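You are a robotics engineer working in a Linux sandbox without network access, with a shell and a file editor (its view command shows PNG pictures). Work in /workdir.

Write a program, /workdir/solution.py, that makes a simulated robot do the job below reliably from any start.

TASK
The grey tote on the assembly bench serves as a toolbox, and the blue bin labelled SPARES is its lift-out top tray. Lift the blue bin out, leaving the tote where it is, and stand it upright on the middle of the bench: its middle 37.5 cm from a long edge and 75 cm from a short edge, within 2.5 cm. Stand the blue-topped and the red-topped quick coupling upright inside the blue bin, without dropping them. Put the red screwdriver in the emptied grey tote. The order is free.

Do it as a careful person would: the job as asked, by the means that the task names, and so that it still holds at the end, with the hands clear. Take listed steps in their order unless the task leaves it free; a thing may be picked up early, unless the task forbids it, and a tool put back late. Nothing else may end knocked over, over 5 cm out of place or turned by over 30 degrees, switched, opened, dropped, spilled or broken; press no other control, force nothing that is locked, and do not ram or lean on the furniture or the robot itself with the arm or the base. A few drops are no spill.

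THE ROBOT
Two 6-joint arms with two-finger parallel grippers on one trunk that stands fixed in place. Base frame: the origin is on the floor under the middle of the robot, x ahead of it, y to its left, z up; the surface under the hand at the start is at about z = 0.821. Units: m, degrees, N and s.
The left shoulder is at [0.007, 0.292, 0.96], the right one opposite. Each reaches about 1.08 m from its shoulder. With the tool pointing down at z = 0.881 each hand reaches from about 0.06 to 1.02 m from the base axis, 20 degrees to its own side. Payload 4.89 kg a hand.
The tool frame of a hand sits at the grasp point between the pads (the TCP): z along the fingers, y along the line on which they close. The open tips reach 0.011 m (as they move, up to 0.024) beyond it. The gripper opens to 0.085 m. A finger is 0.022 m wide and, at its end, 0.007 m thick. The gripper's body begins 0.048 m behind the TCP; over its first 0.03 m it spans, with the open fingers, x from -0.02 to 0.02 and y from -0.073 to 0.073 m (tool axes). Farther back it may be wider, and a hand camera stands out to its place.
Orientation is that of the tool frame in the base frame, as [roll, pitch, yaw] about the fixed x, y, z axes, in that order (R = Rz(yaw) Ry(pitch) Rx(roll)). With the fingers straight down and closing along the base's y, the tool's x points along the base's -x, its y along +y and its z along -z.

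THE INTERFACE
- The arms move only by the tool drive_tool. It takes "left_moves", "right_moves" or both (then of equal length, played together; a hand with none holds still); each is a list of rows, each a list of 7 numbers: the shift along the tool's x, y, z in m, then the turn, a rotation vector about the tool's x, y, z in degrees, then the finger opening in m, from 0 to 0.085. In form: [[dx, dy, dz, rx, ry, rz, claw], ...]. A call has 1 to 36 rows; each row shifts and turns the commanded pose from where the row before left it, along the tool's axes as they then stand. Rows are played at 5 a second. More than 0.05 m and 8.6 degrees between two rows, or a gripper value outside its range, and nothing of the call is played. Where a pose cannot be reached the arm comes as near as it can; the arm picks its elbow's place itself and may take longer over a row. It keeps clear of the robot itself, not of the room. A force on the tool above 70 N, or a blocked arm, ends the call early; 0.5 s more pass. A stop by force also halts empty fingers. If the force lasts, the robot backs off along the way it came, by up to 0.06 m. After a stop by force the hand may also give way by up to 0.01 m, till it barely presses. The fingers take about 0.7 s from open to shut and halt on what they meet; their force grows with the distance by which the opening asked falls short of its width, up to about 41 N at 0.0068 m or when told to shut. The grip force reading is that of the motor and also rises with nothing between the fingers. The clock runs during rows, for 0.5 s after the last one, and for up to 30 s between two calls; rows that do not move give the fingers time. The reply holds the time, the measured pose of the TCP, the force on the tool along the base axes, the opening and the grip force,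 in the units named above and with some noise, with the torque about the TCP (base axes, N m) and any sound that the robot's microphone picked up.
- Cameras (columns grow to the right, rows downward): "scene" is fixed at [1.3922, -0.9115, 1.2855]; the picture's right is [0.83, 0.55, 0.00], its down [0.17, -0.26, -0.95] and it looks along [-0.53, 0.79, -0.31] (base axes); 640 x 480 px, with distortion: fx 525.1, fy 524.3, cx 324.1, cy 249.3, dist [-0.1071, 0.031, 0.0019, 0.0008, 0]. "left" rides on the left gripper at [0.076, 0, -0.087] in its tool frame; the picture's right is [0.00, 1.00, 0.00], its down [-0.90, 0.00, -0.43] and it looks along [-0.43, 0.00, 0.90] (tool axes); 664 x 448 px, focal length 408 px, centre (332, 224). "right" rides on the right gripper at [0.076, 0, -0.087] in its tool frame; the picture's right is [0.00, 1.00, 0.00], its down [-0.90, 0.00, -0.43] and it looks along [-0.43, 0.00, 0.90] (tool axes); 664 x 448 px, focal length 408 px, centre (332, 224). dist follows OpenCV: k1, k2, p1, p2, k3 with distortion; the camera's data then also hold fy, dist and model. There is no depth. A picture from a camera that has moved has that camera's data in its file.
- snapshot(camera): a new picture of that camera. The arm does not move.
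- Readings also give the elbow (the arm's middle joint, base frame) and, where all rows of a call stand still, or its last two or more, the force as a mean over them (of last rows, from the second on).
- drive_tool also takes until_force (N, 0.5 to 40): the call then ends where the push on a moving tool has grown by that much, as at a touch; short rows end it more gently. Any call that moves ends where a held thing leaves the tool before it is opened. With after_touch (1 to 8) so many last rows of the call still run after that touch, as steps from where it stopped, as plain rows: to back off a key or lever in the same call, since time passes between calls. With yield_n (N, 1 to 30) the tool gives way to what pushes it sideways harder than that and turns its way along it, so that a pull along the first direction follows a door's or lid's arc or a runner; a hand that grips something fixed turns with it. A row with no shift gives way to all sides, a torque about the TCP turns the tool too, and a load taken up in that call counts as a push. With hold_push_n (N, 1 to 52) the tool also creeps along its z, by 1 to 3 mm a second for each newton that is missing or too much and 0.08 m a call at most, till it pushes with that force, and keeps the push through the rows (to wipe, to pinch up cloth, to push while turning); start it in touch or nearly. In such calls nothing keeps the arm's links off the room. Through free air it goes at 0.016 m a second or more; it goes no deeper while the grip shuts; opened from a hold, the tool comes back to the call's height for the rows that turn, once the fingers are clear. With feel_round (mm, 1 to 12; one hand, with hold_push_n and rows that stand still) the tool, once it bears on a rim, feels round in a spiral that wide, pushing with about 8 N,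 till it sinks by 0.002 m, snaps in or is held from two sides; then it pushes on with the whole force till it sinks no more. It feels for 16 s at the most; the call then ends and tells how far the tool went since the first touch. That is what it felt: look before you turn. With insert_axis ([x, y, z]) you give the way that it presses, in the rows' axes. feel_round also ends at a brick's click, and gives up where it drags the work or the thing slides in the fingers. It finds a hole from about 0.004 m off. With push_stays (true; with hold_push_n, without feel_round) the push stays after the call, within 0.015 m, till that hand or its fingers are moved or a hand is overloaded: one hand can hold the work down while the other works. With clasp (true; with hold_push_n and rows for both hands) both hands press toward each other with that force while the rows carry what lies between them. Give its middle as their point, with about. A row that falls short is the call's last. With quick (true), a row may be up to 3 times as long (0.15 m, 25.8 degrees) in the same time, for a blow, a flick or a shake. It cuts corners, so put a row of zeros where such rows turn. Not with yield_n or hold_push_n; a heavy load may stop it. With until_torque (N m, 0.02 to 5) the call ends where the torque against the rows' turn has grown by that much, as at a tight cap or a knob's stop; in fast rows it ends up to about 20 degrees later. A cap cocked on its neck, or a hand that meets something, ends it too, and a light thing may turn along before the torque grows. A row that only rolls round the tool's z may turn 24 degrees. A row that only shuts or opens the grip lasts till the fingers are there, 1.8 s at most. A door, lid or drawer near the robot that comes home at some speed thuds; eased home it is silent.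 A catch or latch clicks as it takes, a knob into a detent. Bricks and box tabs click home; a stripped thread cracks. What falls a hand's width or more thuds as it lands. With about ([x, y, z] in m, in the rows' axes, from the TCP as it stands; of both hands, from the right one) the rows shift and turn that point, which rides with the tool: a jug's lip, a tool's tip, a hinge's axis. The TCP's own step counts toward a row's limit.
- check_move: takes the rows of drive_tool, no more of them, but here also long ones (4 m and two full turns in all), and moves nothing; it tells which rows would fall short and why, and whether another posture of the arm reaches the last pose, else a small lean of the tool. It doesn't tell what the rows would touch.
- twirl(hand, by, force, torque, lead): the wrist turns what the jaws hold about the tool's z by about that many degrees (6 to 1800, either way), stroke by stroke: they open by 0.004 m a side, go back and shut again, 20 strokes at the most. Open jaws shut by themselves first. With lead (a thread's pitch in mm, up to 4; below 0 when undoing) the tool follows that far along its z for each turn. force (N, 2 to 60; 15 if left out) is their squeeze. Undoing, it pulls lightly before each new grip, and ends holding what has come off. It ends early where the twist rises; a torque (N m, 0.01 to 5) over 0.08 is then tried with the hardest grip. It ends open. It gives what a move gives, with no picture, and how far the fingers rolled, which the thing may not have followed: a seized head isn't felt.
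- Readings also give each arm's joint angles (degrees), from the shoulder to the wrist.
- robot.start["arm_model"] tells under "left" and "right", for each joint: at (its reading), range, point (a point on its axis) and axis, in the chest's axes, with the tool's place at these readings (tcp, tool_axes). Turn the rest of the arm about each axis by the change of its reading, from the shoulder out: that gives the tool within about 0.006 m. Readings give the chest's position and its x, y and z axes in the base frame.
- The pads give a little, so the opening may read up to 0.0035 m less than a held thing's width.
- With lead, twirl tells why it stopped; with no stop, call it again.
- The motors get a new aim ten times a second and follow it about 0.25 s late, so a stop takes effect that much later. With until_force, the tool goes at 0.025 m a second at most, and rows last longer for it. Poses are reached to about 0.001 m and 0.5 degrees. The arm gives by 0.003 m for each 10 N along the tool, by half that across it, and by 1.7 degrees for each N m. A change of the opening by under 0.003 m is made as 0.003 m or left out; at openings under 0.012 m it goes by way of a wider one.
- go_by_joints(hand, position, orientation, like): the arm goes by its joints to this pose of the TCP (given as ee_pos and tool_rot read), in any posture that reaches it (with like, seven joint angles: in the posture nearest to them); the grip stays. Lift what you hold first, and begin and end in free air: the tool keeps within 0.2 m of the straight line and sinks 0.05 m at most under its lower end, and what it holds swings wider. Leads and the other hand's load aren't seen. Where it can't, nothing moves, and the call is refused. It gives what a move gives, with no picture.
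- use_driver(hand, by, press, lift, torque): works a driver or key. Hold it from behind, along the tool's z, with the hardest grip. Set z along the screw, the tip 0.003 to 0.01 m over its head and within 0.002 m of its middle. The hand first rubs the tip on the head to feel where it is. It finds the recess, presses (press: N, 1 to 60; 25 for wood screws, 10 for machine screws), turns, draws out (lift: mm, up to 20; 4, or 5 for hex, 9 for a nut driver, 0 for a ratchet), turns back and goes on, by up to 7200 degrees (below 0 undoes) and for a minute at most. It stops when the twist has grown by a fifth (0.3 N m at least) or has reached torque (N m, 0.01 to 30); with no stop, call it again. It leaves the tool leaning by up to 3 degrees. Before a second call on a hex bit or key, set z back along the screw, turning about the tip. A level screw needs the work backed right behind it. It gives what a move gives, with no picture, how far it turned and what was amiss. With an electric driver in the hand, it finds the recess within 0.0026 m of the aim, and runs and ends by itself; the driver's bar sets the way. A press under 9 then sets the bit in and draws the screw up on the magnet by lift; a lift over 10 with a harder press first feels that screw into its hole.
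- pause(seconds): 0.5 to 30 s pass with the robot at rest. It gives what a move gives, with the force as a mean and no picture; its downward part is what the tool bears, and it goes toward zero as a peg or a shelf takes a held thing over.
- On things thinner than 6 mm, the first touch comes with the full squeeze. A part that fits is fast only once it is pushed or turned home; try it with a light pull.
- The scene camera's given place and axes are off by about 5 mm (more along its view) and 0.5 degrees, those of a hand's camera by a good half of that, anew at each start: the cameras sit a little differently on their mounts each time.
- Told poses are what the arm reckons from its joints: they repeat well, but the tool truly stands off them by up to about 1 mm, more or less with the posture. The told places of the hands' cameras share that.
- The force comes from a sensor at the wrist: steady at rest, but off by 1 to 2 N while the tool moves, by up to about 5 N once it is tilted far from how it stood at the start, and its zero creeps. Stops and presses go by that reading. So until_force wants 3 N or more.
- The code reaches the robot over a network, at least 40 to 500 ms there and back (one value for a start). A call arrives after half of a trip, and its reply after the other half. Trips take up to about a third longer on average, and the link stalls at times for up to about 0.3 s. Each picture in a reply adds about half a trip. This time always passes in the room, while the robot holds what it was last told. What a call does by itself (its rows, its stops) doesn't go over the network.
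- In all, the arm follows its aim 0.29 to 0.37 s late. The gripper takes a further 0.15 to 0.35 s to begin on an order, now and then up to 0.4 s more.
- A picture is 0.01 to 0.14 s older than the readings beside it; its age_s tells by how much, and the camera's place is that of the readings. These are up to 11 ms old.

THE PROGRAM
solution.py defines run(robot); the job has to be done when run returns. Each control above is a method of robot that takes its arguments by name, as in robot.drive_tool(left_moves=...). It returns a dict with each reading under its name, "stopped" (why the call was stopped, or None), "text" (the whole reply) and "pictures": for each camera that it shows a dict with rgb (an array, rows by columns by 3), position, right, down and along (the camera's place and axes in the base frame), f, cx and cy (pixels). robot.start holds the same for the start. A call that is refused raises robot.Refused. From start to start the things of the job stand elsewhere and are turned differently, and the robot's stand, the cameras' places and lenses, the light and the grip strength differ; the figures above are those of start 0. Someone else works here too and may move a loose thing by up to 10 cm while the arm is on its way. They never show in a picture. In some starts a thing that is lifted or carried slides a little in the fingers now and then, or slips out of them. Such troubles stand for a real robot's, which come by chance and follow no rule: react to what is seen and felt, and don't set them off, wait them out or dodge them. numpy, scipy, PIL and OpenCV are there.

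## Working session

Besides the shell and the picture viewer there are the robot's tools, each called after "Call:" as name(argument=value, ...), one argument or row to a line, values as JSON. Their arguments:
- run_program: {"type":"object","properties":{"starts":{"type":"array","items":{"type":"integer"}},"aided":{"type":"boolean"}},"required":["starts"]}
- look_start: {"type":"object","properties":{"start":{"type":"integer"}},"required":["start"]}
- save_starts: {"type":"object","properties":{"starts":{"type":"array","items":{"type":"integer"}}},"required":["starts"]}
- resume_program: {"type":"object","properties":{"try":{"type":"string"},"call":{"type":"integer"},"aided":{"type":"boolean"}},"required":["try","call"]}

Start 0 reads:
t: 0.0
left_ee_pos: [0.4623, 0.1091, 1.1622]
left_tool_rot: [180.0, 0.0, 180.0]
left_force: [0.0, 0.0, 0.0]
left_ft_torque: [0.0, 0.0, 0.0]
left_width: 0.0851
left_grip_force: 0.0
left_joint angles: [22.4, -0.2, 0.0, 87.3, 87.2, 90.0, 22.4]
left_elbow: [0.0559, 0.414, 1.3851]
right_ee_pos: [0.5768, -0.319, 1.1301]
right_tool_rot: [-180.0, 0.1, -180.0]
right_force: [0.0, 0.0, 0.0]
right_ft_torque: [0.0, 0.0, 0.0]
right_width: 0.0851
right_grip_force: 0.0
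right_joint angles: [-3.7, 2.3, 0.0, 89.5, 91.9, 90.0, -3.6]
right_elbow: [0.0779, -0.4142, 1.385]
chest position: [-0.0001, 0.0001, 0.9598]
chest axes: [[1.0, 0.0, 0.0], [0.0, 1.0, 0.0], [0.0, 0.0, 1.0]]
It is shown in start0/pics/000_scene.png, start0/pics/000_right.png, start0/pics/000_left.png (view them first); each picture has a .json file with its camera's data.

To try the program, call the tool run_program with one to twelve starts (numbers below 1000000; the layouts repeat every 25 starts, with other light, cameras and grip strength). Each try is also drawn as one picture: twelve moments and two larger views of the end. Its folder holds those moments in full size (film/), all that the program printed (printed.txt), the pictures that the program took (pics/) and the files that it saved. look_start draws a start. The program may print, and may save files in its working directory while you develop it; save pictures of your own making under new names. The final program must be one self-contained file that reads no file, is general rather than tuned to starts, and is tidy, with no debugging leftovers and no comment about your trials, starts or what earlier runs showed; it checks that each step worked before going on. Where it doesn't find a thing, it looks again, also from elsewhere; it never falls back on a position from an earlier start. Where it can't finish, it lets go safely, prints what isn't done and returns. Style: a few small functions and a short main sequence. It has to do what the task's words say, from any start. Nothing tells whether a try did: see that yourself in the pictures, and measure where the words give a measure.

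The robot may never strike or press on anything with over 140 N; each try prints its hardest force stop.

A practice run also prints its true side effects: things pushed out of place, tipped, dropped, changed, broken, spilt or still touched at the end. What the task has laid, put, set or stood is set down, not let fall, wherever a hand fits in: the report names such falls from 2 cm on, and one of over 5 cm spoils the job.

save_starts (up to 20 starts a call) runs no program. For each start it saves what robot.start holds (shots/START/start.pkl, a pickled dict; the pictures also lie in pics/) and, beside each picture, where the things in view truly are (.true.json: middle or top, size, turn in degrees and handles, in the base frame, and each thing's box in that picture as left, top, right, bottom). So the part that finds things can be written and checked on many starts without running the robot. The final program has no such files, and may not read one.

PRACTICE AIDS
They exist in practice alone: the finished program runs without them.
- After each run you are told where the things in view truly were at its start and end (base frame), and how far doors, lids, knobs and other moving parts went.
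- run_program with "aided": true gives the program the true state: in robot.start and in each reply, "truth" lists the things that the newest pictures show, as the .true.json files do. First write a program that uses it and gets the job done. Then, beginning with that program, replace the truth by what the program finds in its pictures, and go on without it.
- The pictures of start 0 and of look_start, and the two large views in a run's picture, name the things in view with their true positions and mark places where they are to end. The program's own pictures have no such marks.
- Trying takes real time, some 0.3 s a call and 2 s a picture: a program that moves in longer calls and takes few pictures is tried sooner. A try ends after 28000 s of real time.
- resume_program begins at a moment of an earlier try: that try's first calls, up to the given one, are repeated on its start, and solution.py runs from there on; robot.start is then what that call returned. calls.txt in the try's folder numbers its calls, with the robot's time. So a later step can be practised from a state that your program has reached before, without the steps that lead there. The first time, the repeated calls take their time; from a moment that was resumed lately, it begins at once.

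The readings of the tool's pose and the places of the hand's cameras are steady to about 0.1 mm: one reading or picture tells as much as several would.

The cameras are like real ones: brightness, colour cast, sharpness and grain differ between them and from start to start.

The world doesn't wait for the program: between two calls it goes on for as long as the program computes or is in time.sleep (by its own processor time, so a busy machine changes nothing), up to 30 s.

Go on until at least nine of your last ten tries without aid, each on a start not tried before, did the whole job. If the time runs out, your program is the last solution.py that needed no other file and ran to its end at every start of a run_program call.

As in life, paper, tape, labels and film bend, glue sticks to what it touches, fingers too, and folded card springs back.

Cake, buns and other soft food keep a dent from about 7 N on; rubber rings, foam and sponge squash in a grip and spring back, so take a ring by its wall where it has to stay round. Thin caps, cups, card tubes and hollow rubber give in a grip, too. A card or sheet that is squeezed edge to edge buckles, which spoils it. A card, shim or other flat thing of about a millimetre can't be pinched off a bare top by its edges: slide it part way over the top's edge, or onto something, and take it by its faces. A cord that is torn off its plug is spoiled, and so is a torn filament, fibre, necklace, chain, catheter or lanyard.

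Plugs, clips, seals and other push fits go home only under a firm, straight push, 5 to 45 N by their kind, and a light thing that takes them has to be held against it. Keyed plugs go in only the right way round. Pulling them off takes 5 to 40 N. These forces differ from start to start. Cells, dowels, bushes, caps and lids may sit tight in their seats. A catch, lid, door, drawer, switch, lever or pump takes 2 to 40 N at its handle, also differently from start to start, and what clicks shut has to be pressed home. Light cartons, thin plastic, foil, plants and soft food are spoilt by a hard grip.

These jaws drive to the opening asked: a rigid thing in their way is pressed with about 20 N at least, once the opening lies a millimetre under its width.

```bash
cd /workdir; ls -laR . | head -60; cat start0/pics/*.json; nproc; free -g; python3 -c "import cv2,scipy,numpy;print(cv2.__version__,scipy.__version__,numpy.__version__)"; pip list 2>/dev/null
```

```text
.:
total 16
drwxr-xr-x  4 agent agent 4096 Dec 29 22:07 .
drwxr-xr-x 22 root  root  4096 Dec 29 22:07 ..
drwxr-xr-x  2 agent agent 4096 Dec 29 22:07 pics
drwxr-xr-x  3 agent agent 4096 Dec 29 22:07 start0

./pics:
total 8
drwxr-xr-x 2 agent agent 4096 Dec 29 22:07 .
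drwxr-xr-x 4 agent agent 4096 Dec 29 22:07 ..

./start0:
total 12
drwxr-xr-x 3 agent agent 4096 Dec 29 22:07 .
drwxr-xr-x 4 agent agent 4096 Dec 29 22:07 ..
drwxr-xr-x 2 agent agent 4096 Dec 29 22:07 pics

./start0/pics:
total 1204
drwxr-xr-x 2 agent agent   4096 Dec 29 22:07 .
drwxr-xr-x 3 agent agent   4096 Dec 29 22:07 ..
-rw-r--r-- 1 agent agent    196 Jan  1  1970 000_left.json
-rw-r--r-- 1 agent agent 423433 Jan  1  1970 000_left.png
-rw-r--r-- 1 agent agent    197 Jan  1  1970 000_right.json
-rw-r--r-- 1 agent agent 325291 Jan  1  1970 000_right.png
-rw-r--r-- 1 agent agent    274 Jan  1  1970 000_scene.json
-rw-r--r-- 1 agent agent 455643 Jan  1  1970 000_scene.png
{"position": [0.3856, 0.1081, 1.2482], "right": [0.0001, 1.0, -0.0013], "down": [0.9025, 0.0005, 0.4306], "along": [0.4306, -0.0012, -0.9025], "f": 408.2, "cx": 332.0, "cy": 224.0, "age_s": 0.024}{"position": [0.4999, -0.3185, 1.2171], "right": [0.0017, 1.0, -0.001], "down": [0.9018, -0.0011, 0.4321], "along": [0.4321, -0.0017, -0.9018], "f": 408.2, "cx": 332.0, "cy": 224.0, "age_s": 0.038}{"position": [1.3922, -0.9115, 1.2855], "right": [0.8331, 0.5531, 0.0], "down": [0.1704, -0.2566, -0.9514], "along": [-0.5262, 0.7926, -0.308], "f": 525.1, "cx": 324.1, "cy": 249.3, "fy": 524.3, "dist": [-0.1071, 0.031, 0.0019, 0.0008, 0], "model": "radial", "age_s": 0.017}2
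               total        used        free      shared  buff/cache   available
Mem:               3           0           3           0           0           3
Swap:              0           0           0
4.12.0 1.16.1 2.3.5
```

View /workdir/start0/pics/000_scene.png

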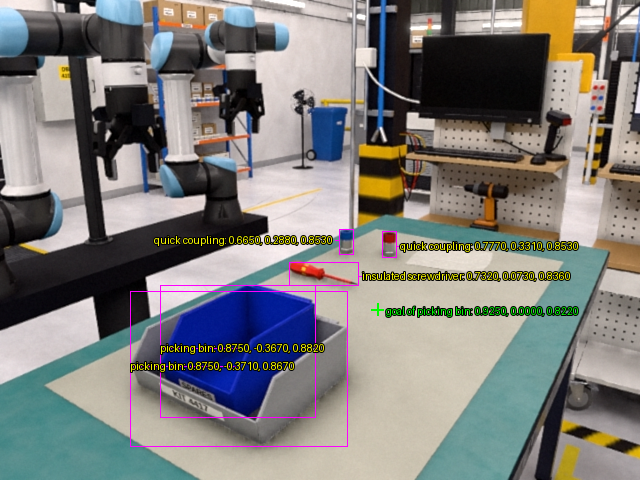

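View /workdir/start0/pics/000_right.png

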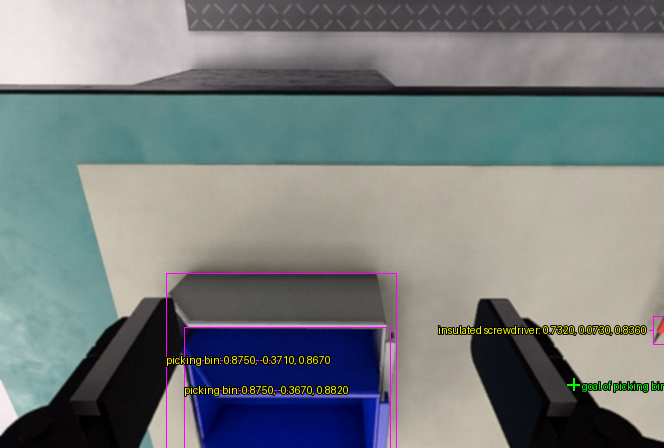

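View /workdir/start0/pics/000_left.png

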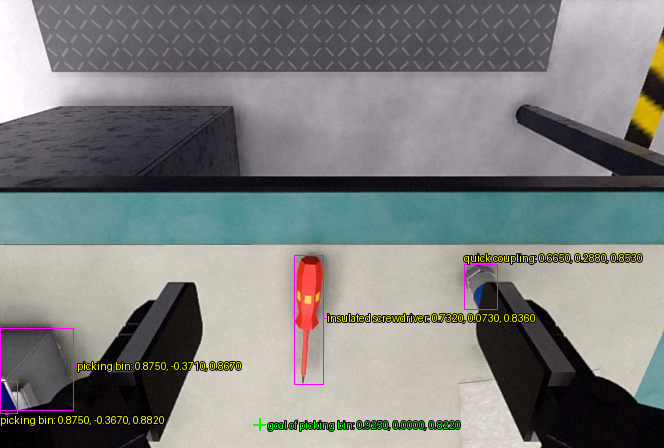

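Call:
save_starts(
  starts=[0,1,2,3,4,5,6,7,8,9,10,11,12,13,14],
)

```text
shots/0: start.pkl, pics/000_scene.true.json, pics/000_right.true.json, pics/000_left.true.json
shots/1: start.pkl, pics/000_scene.true.json, pics/000_right.true.json, pics/000_left.true.json
shots/2: start.pkl, pics/000_scene.true.json, pics/000_right.true.json, pics/000_left.true.json
shots/3: start.pkl, pics/000_scene.true.json, pics/000_right.true.json, pics/000_left.true.json
shots/4: start.pkl, pics/000_scene.true.json, pics/000_right.true.json, pics/000_left.true.json
shots/5: start.pkl, pics/000_scene.true.json, pics/000_right.true.json, pics/000_left.true.json
shots/6: start.pkl, pics/000_scene.true.json, pics/000_right.true.json, pics/000_left.true.json
shots/7: start.pkl, pics/000_scene.true.json, pics/000_right.true.json, pics/000_left.true.json
shots/8: start.pkl, pics/000_scene.true.json, pics/000_right.true.json, pics/000_left.true.json
shots/9: start.pkl, pics/000_scene.true.json, pics/000_right.true.json, pics/000_left.true.json
shots/10: start.pkl, pics/000_scene.true.json, pics/000_right.true.json, pics/000_left.true.json
shots/11: start.pkl, pics/000_scene.true.json, pics/000_right.true.json, pics/000_left.true.json
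shots/12: start.pkl, pics/000_scene.true.json, pics/000_right.true.json, pics/000_left.true.json
shots/13: start.pkl, pics/000_scene.true.json, pics/000_right.true.json, pics/000_left.true.json
shots/14: start.pkl, pics/000_scene.true.json, pics/000_right.true.json, pics/000_left.true.json
```

```bash
cd /workdir; ls -R shots/0; cat shots/0/pics/000_scene.true.json; echo; python3 -c "
import pickle
d=pickle.load(open('shots/0/start.pkl','rb'))
for k,v in d.items():
    if k!='pictures': print(k,v)
print({k:{a:(b if a!='rgb' else b.shape) for a,b in v.items()} for k,v in d['pictures'].items()})
"
python3 -c "
import json,pickle
for s in range(15):
    print(s)
    d=pickle.load(open(f'shots/{s}/start.pkl','rb'))
    print(d['left_ee_pos'],d['right_ee_pos'],d['pictures']['scene']['position'],d['pictures']['scene']['along'], d['chest position'] if 'chest position' in d else '')
    t=json.load(open(f'shots/{s}/pics/000_scene.true.json'))
    for o in (t if isinstance(t,list) else t['things']): print('  ',o)
"
```

```text
shots/0:
pics
start.pkl

shots/0/pics:
000_left.json
000_left.png
000_left.true.json
000_right.json
000_right.png
000_right.true.json
000_scene.json
000_scene.png
000_scene.true.json
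{"time_s": 0.0, "things": [{"name": "picking bin", "centre": [0.875, -0.367, 0.882], "size": [0.145, 0.211, 0.115], "yaw": 0.0, "tilt": 0, "foot_top_z": [0.825, 0.94], "box": [160, 285, 315, 417]}, {"name": "left assembly bench", "top": [0.925, 0.0, 0.822], "size": [0.54, 1.0], "yaw": 0.0}, {"name": "quick coupling", "centre": [0.665, 0.288, 0.853], "size": [0.037, 0.038, 0.062], "yaw": -77.0, "tilt": 0, "foot_top_z": [0.822, 0.884], "box": [339, 229, 353, 254]}, {"name": "quick coupling", "centre": [0.777, 0.331, 0.853], "size": [0.037, 0.038, 0.062], "yaw": -61.0, "tilt": 0, "foot_top_z": [0.822, 0.884], "box": [382, 231, 396, 257]}, {"name": "insulated screwdriver", "centre": [0.732, 0.073, 0.836], "size": [0.202, 0.032, 0.028], "yaw": -5.0, "tilt": 0, "foot_top_z": [0.822, 0.85], "box": [289, 262, 358, 285]}, {"name": "picking bin", "centre": [0.875, -0.371, 0.867], "size": [0.26, 0.231, 0.09], "yaw": 0.0, "tilt": 0, "foot_top_z": [0.822, 0.912], "box": [130, 291, 347, 446]}]}
stopped None
text t: 0.0
left_ee_pos: [0.4623, 0.1091, 1.1622]
left_tool_rot: [180.0, 0.0, 180.0]
left_force: [0.0, 0.0, 0.0]
left_ft_torque: [0.0, 0.0, 0.0]
left_width: 0.0851
left_grip_force: 0.0
left_joint angles: [22.4, -0.2, 0.0, 87.3, 87.2, 90.0, 22.4]
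left_elbow: [0.0559, 0.414, 1.3851]
right_ee_pos: [0.5768, -0.319, 1.1301]
right_tool_rot: [-180.0, 0.1, -180.0]
right_force: [0.0, 0.0, 0.0]
right_ft_torque: [0.0, 0.0, 0.0]
right_width: 0.0851
right_grip_force: 0.0
right_joint angles: [-3.7, 2.3, 0.0, 89.5, 91.9, 90.0, -3.6]
right_elbow: [0.0779, -0.4142, 1.385]
chest position: [-0.0001, 0.0001, 0.9598]
chest axes: [[1.0, 0.0, 0.0], [0.0, 1.0, 0.0], [0.0, 0.0, 1.0]]
t 0.0
left_ee_pos [0.4623, 0.1091, 1.1622]
left_tool_rot [180.0, 0.0, 180.0]
left_force [0.0, 0.0, 0.0]
left_ft_torque [0.0, 0.0, 0.0]
left_width 0.0851
left_grip_force 0.0
left_joint angles [22.4, -0.2, 0.0, 87.3, 87.2, 90.0, 22.4]
left_elbow [0.0559, 0.414, 1.3851]
right_ee_pos [0.5768, -0.319, 1.1301]
right_tool_rot [-180.0, 0.1, -180.0]
right_force [0.0, 0.0, 0.0]
right_ft_torque [0.0, 0.0, 0.0]
right_width 0.0851
right_grip_force 0.0
right_joint angles [-3.7, 2.3, 0.0, 89.5, 91.9, 90.0, -3.6]
right_elbow [0.0779, -0.4142, 1.385]
chest position [-0.0001, 0.0001, 0.9598]
chest axes [[1.0, 0.0, 0.0], [0.0, 1.0, 0.0], [0.0, 0.0, 1.0]]
arm_model {'left': {'at': [22.41, -0.15, 0.0, 87.31, 87.15, 89.97, 22.44], 'range': [[-170.0, 170.0], [-95.0, 112.0], [0.0, 0.0], [2.0, 164.0], [-66.0, 273.0], [-170.0, 170.0], [-175.0, 175.0]], 'point': [[0.06, 0.42, 0.0], [0.0074, 0.2924, 0.0], [0.0074, 0.2924, 0.0], [0.0563, 0.414, 0.425], [0.4182, 0.2647, 0.4444], [0.3698, 0.1473, 0.4444], [0.4622, 0.1091, 0.3444]], 'axis': [[0.0, 0.0, -1.0], [0.3812, 0.9245, 0.0], [0.0, 0.0, 0.0], [0.3812, 0.9245, 0.0], [-0.3812, -0.9245, 0.0], [0.9245, -0.3812, -0.0001], [0.0003, 0.0004, 1.0]], 'slides': [False, False, False, False, False, False, False], 'tcp': [0.4622, 0.1091, 0.2024], 'tool_axes': [[-1.0, -0.0005, 0.0003], [-0.0005, 1.0, -0.0004], [-0.0003, -0.0004, -1.0]]}, 'right':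 {'at': [-3.66, 2.33, 0.0, 89.51, 91.9, 90.0, -3.62], 'range': [[-170.0, 170.0], [-95.0, 112.0], [0.0, 0.0], [2.0, 164.0], [-66.0, 273.0], [-170.0, 170.0], [-175.0, 175.0]], 'point': [[0.06, -0.42, 0.0], [0.0688, -0.2823, 0.0], [0.0688, -0.2823, 0.0], [0.0777, -0.4141, 0.4246], [0.4687, -0.4391, 0.4121], [0.4768, -0.3124, 0.4121], [0.5767, -0.3188, 0.3122]], 'axis': [[0.0, 0.0, 1.0], [0.0639, 0.998, 0.0], [0.0, 0.0, 0.0], [0.0639, 0.998, 0.0], [-0.0639, -0.998, 0.0], [-0.998, 0.0639, -0.0012], [0.0011, -0.0001, -1.0]], 'slides': [False, False, False, False, False, False, False], 'tcp': [0.5769, -0.3188, 0.1701], 'tool_axes': [[-1.0, 0.0007, -0.0011], [0.0007, 1.0, -0.0001], [0.0011, -0.0001, -1.0]]}}
{'scene': {'position': array([ 1.3922, -0.9115,  1.2855]), 'right': array([0.8331, 0.5531, 0.    ]), 'down': array([ 0.1704, -0.2566, -0.9514]), 'along': array([-0.5262,  0.7926, -0.308 ]), 'f': 525.1, 'cx': 324.1, 'cy': 249.3, 'fy': 524.3, 'dist': array([-0.1071,  0.031 ,  0.0019,  0.0008,  0.    ]), 'model': 'radial', 'age_s': 0.017, 'rgb': (480, 640, 3)}, 'right': {'position': array([ 0.4999, -0.3185,  1.2171]), 'right': array([ 0.0017,  1.    , -0.001 ]), 'down': array([ 0.9018, -0.0011,  0.4321]), 'along': array([ 0.4321, -0.0017, -0.9018]), 'f': 408.2, 'cx': 332.0, 'cy': 224.0, 'age_s': 0.038, 'rgb': (448, 664, 3)}, 'left': {'position': array([0.3856, 0.1081, 1.2482]), 'right': array([ 1.0e-04,  1.0e+00, -1.3e-03]), 'down': array([9.025e-01, 5.000e-04, 4.306e-01]), 'along': array([ 0.4306, -0.0012, -0.9025]), 'f': 408.2, 'cx': 332.0, 'cy': 224.0, 'age_s': 0.024, 'rgb': (448, 664, 3)}}
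0
[0.4623, 0.1091, 1.1622] [0.5768, -0.319, 1.1301] [ 1.3922 -0.9115  1.2855] [-0.5262  0.7926 -0.308 ] [-0.0001, 0.0001, 0.9598]
   {'name': 'picking bin', 'centre': [0.875, -0.367, 0.882], 'size': [0.145, 0.211, 0.115], 'yaw': 0.0, 'tilt': 0, 'foot_top_z': [0.825, 0.94], 'box': [160, 285, 315, 417]}
   {'name': 'left assembly bench', 'top': [0.925, 0.0, 0.822], 'size': [0.54, 1.0], 'yaw': 0.0}
   {'name': 'quick coupling', 'centre': [0.665, 0.288, 0.853], 'size': [0.037, 0.038, 0.062], 'yaw': -77.0, 'tilt': 0, 'foot_top_z': [0.822, 0.884], 'box': [339, 229, 353, 254]}
   {'name': 'quick coupling', 'centre': [0.777, 0.331, 0.853], 'size': [0.037, 0.038, 0.062], 'yaw': -61.0, 'tilt': 0, 'foot_top_z': [0.822, 0.884], 'box': [382, 231, 396, 257]}
   {'name': 'insulated screwdriver', 'centre': [0.732, 0.073, 0.836], 'size': [0.202, 0.032, 0.028], 'yaw': -5.0, 'tilt': 0, 'foot_top_z': [0.822, 0.85], 'box': [289, 262, 358, 285]}
   {'name': 'picking bin', 'centre': [0.875, -0.371, 0.867], 'size': [0.26, 0.231, 0.09], 'yaw': 0.0, 'tilt': 0, 'foot_top_z': [0.822, 0.912], 'box': [130, 291, 347, 446]}
1
[0.5247, 0.1986, 1.1621] [0.5018, -0.2492, 1.2274] [ 1.2969 -0.9913  1.271 ] [-0.4082  0.8625 -0.2991] [-0.0, 0.0002, 0.96]
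   {'name': 'picking bin', 'centre': [0.884, -0.291, 0.882], 'size': [0.145, 0.211, 0.115], 'yaw': 0.0, 'tilt': 0, 'foot_top_z': [0.825, 0.94], 'box': [197, 275, 347, 400]}
   {'name': 'left assembly bench', 'top': [0.975, 0.0, 0.822], 'size': [0.54, 1.0], 'yaw': 0.0}
   {'name': 'quick coupling', 'centre': [0.786, 0.371, 0.853], 'size': [0.037, 0.038, 0.062], 'yaw': -72.0, 'tilt': 0, 'foot_top_z': [0.822, 0.884], 'box': [364, 226, 379, 253]}
   {'name': 'spares bin in trolley slot 12', 'top': [0.884, -0.292, 0.828], 'size': [0.135, 0.178], 'yaw': 0.0}
   {'name': 'quick coupling', 'centre': [0.802, 0.055, 0.853], 'size': [0.037, 0.038, 0.062], 'yaw': -156.0, 'tilt': 0, 'foot_top_z': [0.822, 0.884], 'box': [317, 262, 335, 285]}
   {'name': 'insulated screwdriver', 'centre': [0.736, 0.072, 0.836], 'size': [0.202, 0.032, 0.028], 'yaw': -96.0, 'tilt': 0, 'foot_top_z': [0.822, 0.85], 'box': [298, 262, 320, 280]}
   {'name': 'kit 4417 bin', 'top': [0.884, -0.296, 0.825], 'size': [0.25, 0.198], 'yaw': 0.0}
2
[0.5492, 0.3008, 1.176] [0.5321, -0.1757, 1.1376] [ 1.4416 -0.7869  1.4023] [-0.5571  0.728  -0.3995] [-0.0002, 0.0001, 0.96]
   {'name': 'picking bin', 'centre': [0.925, -0.241, 0.882], 'size': [0.145, 0.211, 0.115], 'yaw': 0.0, 'tilt': 0, 'foot_top_z': [0.825, 0.94], 'box': [208, 295, 348, 427]}
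   {'name': 'left assembly bench', 'top': [0.925, 0.05, 0.822], 'size': [0.54, 1.0], 'yaw': 0.0}
   {'name': 'quick coupling', 'centre': [0.675, 0.339, 0.853], 'size': [0.037, 0.038, 0.062], 'yaw': 9.0, 'tilt': 0, 'foot_top_z': [0.822, 0.884], 'box': [346, 227, 361, 252]}
   {'name': 'quick coupling', 'centre': [0.713, 0.441, 0.853], 'size': [0.037, 0.038, 0.062], 'yaw': 74.0, 'tilt': 0, 'foot_top_z': [0.822, 0.884], 'box': [378, 220, 391, 244]}
   {'name': 'insulated screwdriver', 'centre': [0.679, 0.191, 0.836], 'size': [0.202, 0.032, 0.028], 'yaw': -82.0, 'tilt': 0, 'foot_top_z': [0.822, 0.85], 'box': [303, 246, 345, 278]}
3
[0.5496, 0.1136, 1.13] [0.5485, -0.2857, 1.2026] [ 0.6349 -1.0394  1.1917] [ 0.1497  0.9528 -0.2641] [0.0, 0.0001, 0.96]
   {'name': 'picking bin', 'centre': [0.875, -0.326, 0.882], 'size': [0.145, 0.211, 0.115], 'yaw': 0.0, 'tilt': 0, 'foot_top_z': [0.825, 0.94], 'box': [345, 259, 473, 364]}
   {'name': 'left assembly bench', 'top': [0.925, 0.0, 0.822], 'size': [0.54, 1.0], 'yaw': 0.0}
   {'name': 'quick coupling', 'centre': [0.744, 0.192, 0.853], 'size': [0.037, 0.038, 0.062], 'yaw': -153.0, 'tilt': 0, 'foot_top_z': [0.822, 0.884], 'box': [281, 235, 296, 263]}
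   {'name': 'spares bin in trolley slot 12', 'top': [0.875, -0.327, 0.828], 'size': [0.135, 0.178], 'yaw': 0.0}
   {'name': 'quick coupling', 'centre': [0.802, -0.001, 0.853], 'size': [0.037, 0.038, 0.062], 'yaw': 150.0, 'tilt': 0, 'foot_top_z': [0.822, 0.884], 'box': [315, 255, 332, 280]}
   {'name': 'insulated screwdriver', 'centre': [0.653, -0.175, 0.836], 'size': [0.202, 0.032, 0.028], 'yaw': -88.0, 'tilt': 0, 'foot_top_z': [0.822, 0.85], 'box': [247, 288, 266, 336]}
4
[0.5388, 0.1542, 1.1727] [0.6044, -0.2539, 1.1269] [ 1.3731 -0.8199  1.4257] [-0.4962  0.7499 -0.4375] [-0.0002, -0.0001, 0.9601]
   {'name': 'picking bin', 'centre': [0.931, -0.241, 0.882], 'size': [0.145, 0.211, 0.115], 'yaw': 0.0, 'tilt': 0, 'foot_top_z': [0.825, 0.94], 'box': [214, 286, 356, 425]}
   {'name': 'left assembly bench', 'top': [0.925, 0.05, 0.822], 'size': [0.54, 1.0], 'yaw': 0.0}
   {'name': 'quick coupling', 'centre': [0.734, 0.326, 0.853], 'size': [0.037, 0.038, 0.062], 'yaw': 38.0, 'tilt': 0, 'foot_top_z': [0.822, 0.884], 'box': [350, 214, 364, 240]}
   {'name': 'spares bin in trolley slot 12', 'top': [0.931, -0.242, 0.828], 'size': [0.135, 0.178], 'yaw': 0.0}
   {'name': 'quick coupling', 'centre': [1.032, 0.303, 0.853], 'size': [0.037, 0.038, 0.062], 'yaw': -163.0, 'tilt': 0, 'foot_top_z': [0.822, 0.884], 'box': [452, 243, 470, 273]}
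   {'name': 'insulated screwdriver', 'centre': [0.678, -0.104, 0.836], 'size': [0.202, 0.032, 0.028], 'yaw': 91.0, 'tilt': 0, 'foot_top_z': [0.822, 0.85], 'box': [196, 278, 263, 324]}
   {'name': 'kit 4417 bin', 'top': [0.931, -0.246, 0.825], 'size': [0.25, 0.198], 'yaw': 0.0}
   {'name': 'picking bin', 'centre': [0.931, -0.245, 0.867], 'size': [0.26, 0.231, 0.09], 'yaw': 0.0, 'tilt': 0, 'foot_top_z': [0.822, 0.912], 'box': [183, 289, 387, 452]}
5
[0.4506, 0.1471, 1.1988] [0.4873, -0.2775, 1.159] [ 1.0687 -1.2585  1.4898] [-0.216   0.893  -0.3949] [0.0, 0.0, 0.96]
   {'name': 'picking bin', 'centre': [0.875, -0.22, 0.882], 'size': [0.145, 0.211, 0.115], 'yaw': 0.0, 'tilt': 0, 'foot_top_z': [0.825, 0.94], 'box': [301, 270, 395, 366]}
   {'name': 'left assembly bench', 'top': [0.925, 0.1, 0.822], 'size': [0.54, 1.0], 'yaw': 0.0}
   {'name': 'quick coupling', 'centre': [0.663, 0.262, 0.853], 'size': [0.037, 0.038, 0.062], 'yaw': -65.0, 'tilt': 0, 'foot_top_z': [0.822, 0.884], 'box': [303, 225, 317, 249]}
   {'name': 'spares bin in trolley slot 12', 'top': [0.875, -0.221, 0.828], 'size': [0.135, 0.178], 'yaw': 0.0}
   {'name': 'quick coupling', 'centre': [0.786, 0.144, 0.853], 'size': [0.037, 0.038, 0.062], 'yaw': 43.0, 'tilt': 0, 'foot_top_z': [0.822, 0.884], 'box': [336, 244, 352, 271]}
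   {'name': 'insulated screwdriver', 'centre': [0.708, -0.01, 0.836], 'size': [0.202, 0.032, 0.028], 'yaw': -19.0, 'tilt': 0, 'foot_top_z': [0.822, 0.85], 'box': [264, 272, 299, 291]}
   {'name': 'kit 4417 bin', 'top': [0.875, -0.225, 0.825], 'size': [0.25, 0.198], 'yaw': 0.0}
6
[0.5196, 0.2107, 1.1345] [0.5154, -0.2203, 1.1603] [ 0.9485 -0.9077  1.4283] [-0.1764  0.8412 -0.5111] [0.0001, 0.0002, 0.96]
   {'name': 'picking bin', 'centre': [0.875, -0.28, 0.882], 'size': [0.145, 0.211, 0.115], 'yaw': 0.0, 'tilt': 0, 'foot_top_z': [0.825, 0.94], 'box': [294, 271, 424, 430]}
   {'name': 'left assembly bench', 'top': [0.925, 0.1, 0.822], 'size': [0.54, 1.0], 'yaw': 0.0}
   {'name': 'quick coupling', 'centre': [0.842, 0.346, 0.853], 'size': [0.037, 0.038, 0.062], 'yaw': 130.0, 'tilt': 0, 'foot_top_z': [0.822, 0.884], 'box': [380, 168, 396, 199]}
   {'name': 'spares bin in trolley slot 12', 'top': [0.875, -0.281, 0.828], 'size': [0.135, 0.178], 'yaw': 0.0}
   {'name': 'quick coupling', 'centre': [0.927, 0.259, 0.853], 'size': [0.037, 0.038, 0.062], 'yaw': -62.0, 'tilt': 0, 'foot_top_z': [0.822, 0.884], 'box': [413, 187, 432, 219]}
   {'name': 'insulated screwdriver', 'centre': [0.71, 0.208, 0.836], 'size': [0.202, 0.032, 0.028], 'yaw': -28.0, 'tilt': 0, 'foot_top_z': [0.822, 0.85], 'box': [284, 194, 358, 226]}
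   {'name': 'kit 4417 bin', 'top': [0.875, -0.285, 0.825], 'size': [0.25, 0.198], 'yaw': 0.0}
7
[0.5203, 0.209, 1.1887] [0.5177, -0.2138, 1.2109] [ 1.2879 -0.9081  1.3064] [-0.4391  0.8331 -0.3364] [0.0001, 0.0001, 0.96]
   {'name': 'picking bin', 'centre': [0.845, -0.241, 0.882], 'size': [0.145, 0.211, 0.115], 'yaw': 0.0, 'tilt': 0, 'foot_top_z': [0.825, 0.94], 'box': [197, 273, 342, 399]}
   {'name': 'left assembly bench', 'top': [0.925, 0.05, 0.822], 'size': [0.54, 1.0], 'yaw': 0.0}
   {'name': 'quick coupling', 'centre': [0.778, 0.195, 0.853], 'size': [0.037, 0.038, 0.062], 'yaw': 111.0, 'tilt': 0, 'foot_top_z': [0.822, 0.884], 'box': [344, 245, 360, 275]}
   {'name': 'spares bin in trolley slot 12', 'top': [0.845, -0.242, 0.828], 'size': [0.135, 0.178], 'yaw': 0.0}
   {'name': 'quick coupling', 'centre': [0.693, 0.427, 0.853], 'size': [0.037, 0.038, 0.062], 'yaw': 173.0, 'tilt': 0, 'foot_top_z': [0.822, 0.884], 'box': [353, 216, 367, 240]}
   {'name': 'insulated screwdriver', 'centre': [0.648, 0.255, 0.836], 'size': [0.202, 0.032, 0.028], 'yaw': 66.0, 'tilt': 0, 'foot_top_z': [0.822, 0.85], 'box': [281, 242, 346, 263]}
   {'name': 'kit 4417 bin', 'top': [0.845, -0.246, 0.825], 'size': [0.25, 0.198], 'yaw': 0.0}
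8
[0.6128, 0.2967, 1.1483] [0.4394, -0.1786, 1.223] [ 0.6344 -1.31    1.3531] [ 0.1042  0.9455 -0.3084] [-0.0, -0.0001, 0.96]
   {'name': 'picking bin', 'centre': [0.826, -0.191, 0.882], 'size': [0.145, 0.211, 0.115], 'yaw': 0.0, 'tilt': 0, 'foot_top_z': [0.825, 0.94], 'box': [319, 254, 408, 333]}
   {'name': 'left assembly bench', 'top': [0.925, 0.1, 0.822], 'size': [0.54, 1.0], 'yaw': 0.0}
   {'name': 'quick coupling', 'centre': [0.718, 0.34, 0.853], 'size': [0.037, 0.038, 0.062], 'yaw': 97.0, 'tilt': 0, 'foot_top_z': [0.822, 0.884], 'box': [285, 226, 299, 250]}
   {'name': 'quick coupling', 'centre': [0.66, 0.504, 0.853], 'size': [0.037, 0.038, 0.062], 'yaw': -79.0, 'tilt': 0, 'foot_top_z': [0.822, 0.884], 'box': [264, 213, 277, 235]}
   {'name': 'insulated screwdriver', 'centre': [0.708, 0.089, 0.836], 'size': [0.202, 0.032, 0.028], 'yaw': -110.0, 'tilt': 0, 'foot_top_z': [0.822, 0.85], 'box': [282, 257, 309, 289]}
9
[0.5143, 0.2229, 1.1538] [0.5209, -0.2069, 1.1381] [ 1.0379 -0.9331  1.3164] [-0.2432  0.892  -0.3811] [-0.0002, 0.0003, 0.9601]
   {'name': 'picking bin', 'centre': [0.875, -0.241, 0.882], 'size': [0.145, 0.211, 0.115], 'yaw': 0.0, 'tilt': 0, 'foot_top_z': [0.825, 0.94], 'box': [261, 276, 404, 420]}
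   {'name': 'left assembly bench', 'top': [0.925, 0.1, 0.822], 'size': [0.54, 1.0], 'yaw': 0.0}
   {'name': 'quick coupling', 'centre': [0.695, 0.431, 0.853], 'size': [0.037, 0.038, 0.062], 'yaw': -138.0, 'tilt': 0, 'foot_top_z': [0.822, 0.884], 'box': [325, 197, 341, 225]}
   {'name': 'spares bin in trolley slot 12', 'top': [0.875, -0.242, 0.828], 'size': [0.135, 0.178], 'yaw': 0.0}
   {'name': 'quick coupling', 'centre': [0.787, 0.465, 0.853], 'size': [0.037, 0.038, 0.062], 'yaw': 177.0, 'tilt': 0, 'foot_top_z': [0.822, 0.884], 'box': [364, 196, 380, 225]}
   {'name': 'insulated screwdriver', 'centre': [0.686, 0.152, 0.836], 'size': [0.202, 0.032, 0.028], 'yaw': -139.0, 'tilt': 0, 'foot_top_z': [0.822, 0.85], 'box': [249, 246, 340, 268]}
   {'name': 'kit 4417 bin', 'top': [0.875, -0.246, 0.825], 'size': [0.25, 0.198], 'yaw': 0.0}
10
[0.5217, 0.205, 1.1875] [0.504, -0.2444, 1.1305] [ 1.2875 -1.1783  1.5291] [-0.3372  0.8461 -0.4127] [-0.0001, -0.0001, 0.9603]
   {'name': 'picking bin', 'centre': [0.875, -0.263, 0.882], 'size': [0.145, 0.211, 0.115], 'yaw': 0.0, 'tilt': 0, 'foot_top_z': [0.825, 0.94], 'box': [244, 291, 354, 398]}
   {'name': 'left assembly bench', 'top': [0.925, 0.1, 0.822], 'size': [0.54, 1.0], 'yaw': 0.0}
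   {'name': 'quick coupling', 'centre': [0.729, 0.264, 0.853], 'size': [0.037, 0.038, 0.062], 'yaw': 139.0, 'tilt': 0, 'foot_top_z': [0.822, 0.884], 'box': [325, 235, 338, 259]}
   {'name': 'spares bin in trolley slot 12', 'top': [0.875, -0.264, 0.828], 'size': [0.135, 0.178], 'yaw': 0.0}
   {'name': 'quick coupling', 'centre': [0.766, 0.182, 0.853], 'size': [0.037, 0.038, 0.062], 'yaw': -161.0, 'tilt': 0, 'foot_top_z': [0.822, 0.884], 'box': [326, 248, 340, 275]}
   {'name': 'insulated screwdriver', 'centre': [0.724, -0.004, 0.836], 'size': [0.202, 0.032, 0.028], 'yaw': 101.0, 'tilt': 0, 'foot_top_z': [0.822, 0.85], 'box': [282, 277, 299, 298]}
   {'name': 'kit 4417 bin', 'top': [0.875, -0.268, 0.825], 'size': [0.25, 0.198], 'yaw': 0.0}
11
[0.4498, 0.1502, 1.199] [0.512, -0.228, 1.1449] [ 1.489  -1.5962  1.6422] [-0.3359  0.8653 -0.3721] [-0.0, 0.0001, 0.96]
   {'name': 'picking bin', 'centre': [0.88, -0.241, 0.882], 'size': [0.145, 0.211, 0.115], 'yaw': 0.0, 'tilt': 0, 'foot_top_z': [0.825, 0.94], 'box': [259, 270, 336, 338]}
   {'name': 'left assembly bench', 'top': [0.975, 0.05, 0.822], 'size': [0.54, 1.0], 'yaw': 0.0}
   {'name': 'quick coupling', 'centre': [0.787, 0.424, 0.853], 'size': [0.037, 0.038, 0.062], 'yaw': 19.0, 'tilt': 0, 'foot_top_z': [0.822, 0.884], 'box': [343, 225, 353, 244]}
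   {'name': 'spares bin in trolley slot 12', 'top': [0.88, -0.242, 0.828], 'size': [0.135, 0.178], 'yaw': 0.0}
   {'name': 'quick coupling', 'centre': [0.85, 0.237, 0.853], 'size': [0.037, 0.038, 0.062], 'yaw': 46.0, 'tilt': 0, 'foot_top_z': [0.822, 0.884], 'box': [342, 244, 352, 264]}
   {'name': 'insulated screwdriver', 'centre': [0.71, 0.023, 0.836], 'size': [0.202, 0.032, 0.028], 'yaw': -121.0, 'tilt': 0, 'foot_top_z': [0.822, 0.85], 'box': [259, 265, 312, 284]}
   {'name': 'kit 4417 bin', 'top': [0.88, -0.246, 0.825], 'size': [0.25, 0.198], 'yaw': 0.0}
12
[0.5961, 0.2045, 1.1411] [0.5926, -0.3922, 1.1631] [ 1.1178 -0.9288  1.4186] [-0.316   0.8205 -0.4764] [-0.0001, 0.0001, 0.96]
   {'name': 'picking bin', 'centre': [0.875, -0.31, 0.882], 'size': [0.145, 0.211, 0.115], 'yaw': 0.0, 'tilt': 0, 'foot_top_z': [0.825, 0.94], 'box': [243, 275, 390, 430]}
   {'name': 'left assembly bench', 'top': [0.925, 0.05, 0.822], 'size': [0.54, 1.0], 'yaw': 0.0}
   {'name': 'quick coupling', 'centre': [0.93, 0.242, 0.853], 'size': [0.037, 0.038, 0.062], 'yaw': -179.0, 'tilt': 0, 'foot_top_z': [0.822, 0.884], 'box': [425, 206, 444, 238]}
   {'name': 'spares bin in trolley slot 12', 'top': [0.875, -0.311, 0.828], 'size': [0.135, 0.178], 'yaw': 0.0}
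   {'name': 'quick coupling', 'centre': [0.796, 0.158, 0.853], 'size': [0.037, 0.038, 0.062], 'yaw': 44.0, 'tilt': 0, 'foot_top_z': [0.822, 0.884], 'box': [358, 211, 375, 243]}
   {'name': 'insulated screwdriver', 'centre': [0.591, 0.064, 0.834], 'size': [0.202, 0.032, 0.028], 'yaw': 108.0, 'tilt': 3, 'foot_top_z': [0.818, 0.851], 'box': [251, 218, 271, 263]}
   {'name': 'kit 4417 bin', 'top': [0.875, -0.315, 0.825], 'size': [0.25, 0.198], 'yaw': 0.0}
   {'name': 'picking bin', 'centre': [0.875, -0.314, 0.867], 'size': [0.26, 0.231, 0.09], 'yaw': 0.0, 'tilt': 0, 'foot_top_z': [0.822, 0.912], 'box': [202, 282, 426, 459]}
13
[0.5107, 0.2307, 1.1461] [0.5156, -0.2187, 1.1524] [ 1.1687 -0.9467  1.4653] [-0.3155  0.8049 -0.5026] [0.0002, -0.0, 0.9599]
   {'name': 'picking bin', 'centre': [0.937, -0.291, 0.882], 'size': [0.145, 0.211, 0.115], 'yaw': 0.0, 'tilt': 0, 'foot_top_z': [0.825, 0.94], 'box': [268, 277, 405, 425]}
   {'name': 'left assembly bench', 'top': [0.925, 0.0, 0.822], 'size': [0.54, 1.0], 'yaw': 0.0}
   {'name': 'quick coupling', 'centre': [0.841, 0.21, 0.853], 'size': [0.037, 0.038, 0.062], 'yaw': 174.0, 'tilt': 0, 'foot_top_z': [0.822, 0.884], 'box': [369, 204, 386, 234]}
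   {'name': 'spares bin in trolley slot 12', 'top': [0.937, -0.292, 0.828], 'size': [0.135, 0.178], 'yaw': 0.0}
   {'name': 'quick coupling', 'centre': [0.753, 0.384, 0.853], 'size': [0.037, 0.038, 0.062], 'yaw': 1.0, 'tilt': 0, 'foot_top_z': [0.822, 0.884], 'box': [358, 172, 373, 199]}
   {'name': 'insulated screwdriver', 'centre': [0.652, -0.055, 0.836], 'size': [0.202, 0.032, 0.028], 'yaw': -80.0, 'tilt': 0, 'foot_top_z': [0.822, 0.85], 'box': [235, 239, 271, 293]}
   {'name': 'kit 4417 bin', 'top': [0.937, -0.296, 0.825], 'size': [0.25, 0.198], 'yaw': 0.0}
14
[0.5257, 0.1954, 1.1526] [0.5255, -0.3043, 1.1819] [ 0.4001 -0.8968  1.4314] [ 0.382   0.7452 -0.5465] [0.0001, 0.0, 0.9601]
   {'name': 'picking bin', 'centre': [0.903, -0.291, 0.882], 'size': [0.145, 0.211, 0.115], 'yaw': 0.0, 'tilt': 0, 'foot_top_z': [0.825, 0.94], 'box': [360, 211, 489, 332]}
   {'name': 'left assembly bench', 'top': [0.925, 0.0, 0.822], 'size': [0.54, 1.0], 'yaw': 0.0}
   {'name': 'quick coupling', 'centre': [0.802, 0.083, 0.853], 'size': [0.037, 0.038, 0.062], 'yaw': 155.0, 'tilt': 0, 'foot_top_z': [0.822, 0.884], 'box': [281, 195, 297, 225]}
   {'name': 'spares bin in trolley slot 12', 'top': [0.903, -0.292, 0.828], 'size': [0.135, 0.178], 'yaw': 0.0}
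   {'name': 'quick coupling', 'centre': [1.077, 0.135, 0.853], 'size': [0.037, 0.038, 0.062], 'yaw': -92.0, 'tilt': 0, 'foot_top_z': [0.822, 0.884], 'box': [370, 165, 385, 191]}
   {'name': 'insulated screwdriver', 'centre': [0.722, -0.08, 0.836], 'size': [0.202, 0.032, 0.028], 'yaw': -31.0, 'tilt': 0, 'foot_top_z': [0.822, 0.85], 'box': [239, 250, 333, 266]}
   {'name': 'kit 4417 bin', 'top': [0.903, -0.296, 0.825], 'size': [0.25, 0.198], 'yaw': 0.0}
```

```bash
cd /workdir; python3 -c "
import cv2,numpy as np
ims=[cv2.imread(f'shots/{s}/pics/000_scene.png') for s in range(15)]
print([i.shape for i in ims])
for k in range(2):
    sub=ims[1+k*6:7+k*6]
    cv2.imwrite(f'pics/m{k}.png',np.vstack([np.hstack(sub[:3]),np.hstack(sub[3:6])]))
"
```

```text
[(480, 640, 3), (480, 640, 3), (480, 640, 3), (480, 640, 3), (480, 640, 3), (480, 640, 3), (480, 640, 3), (480, 640, 3), (480, 640, 3), (480, 640, 3), (480, 640, 3), (480, 640, 3), (480, 640, 3), (480, 640, 3), (480, 640, 3)]
```

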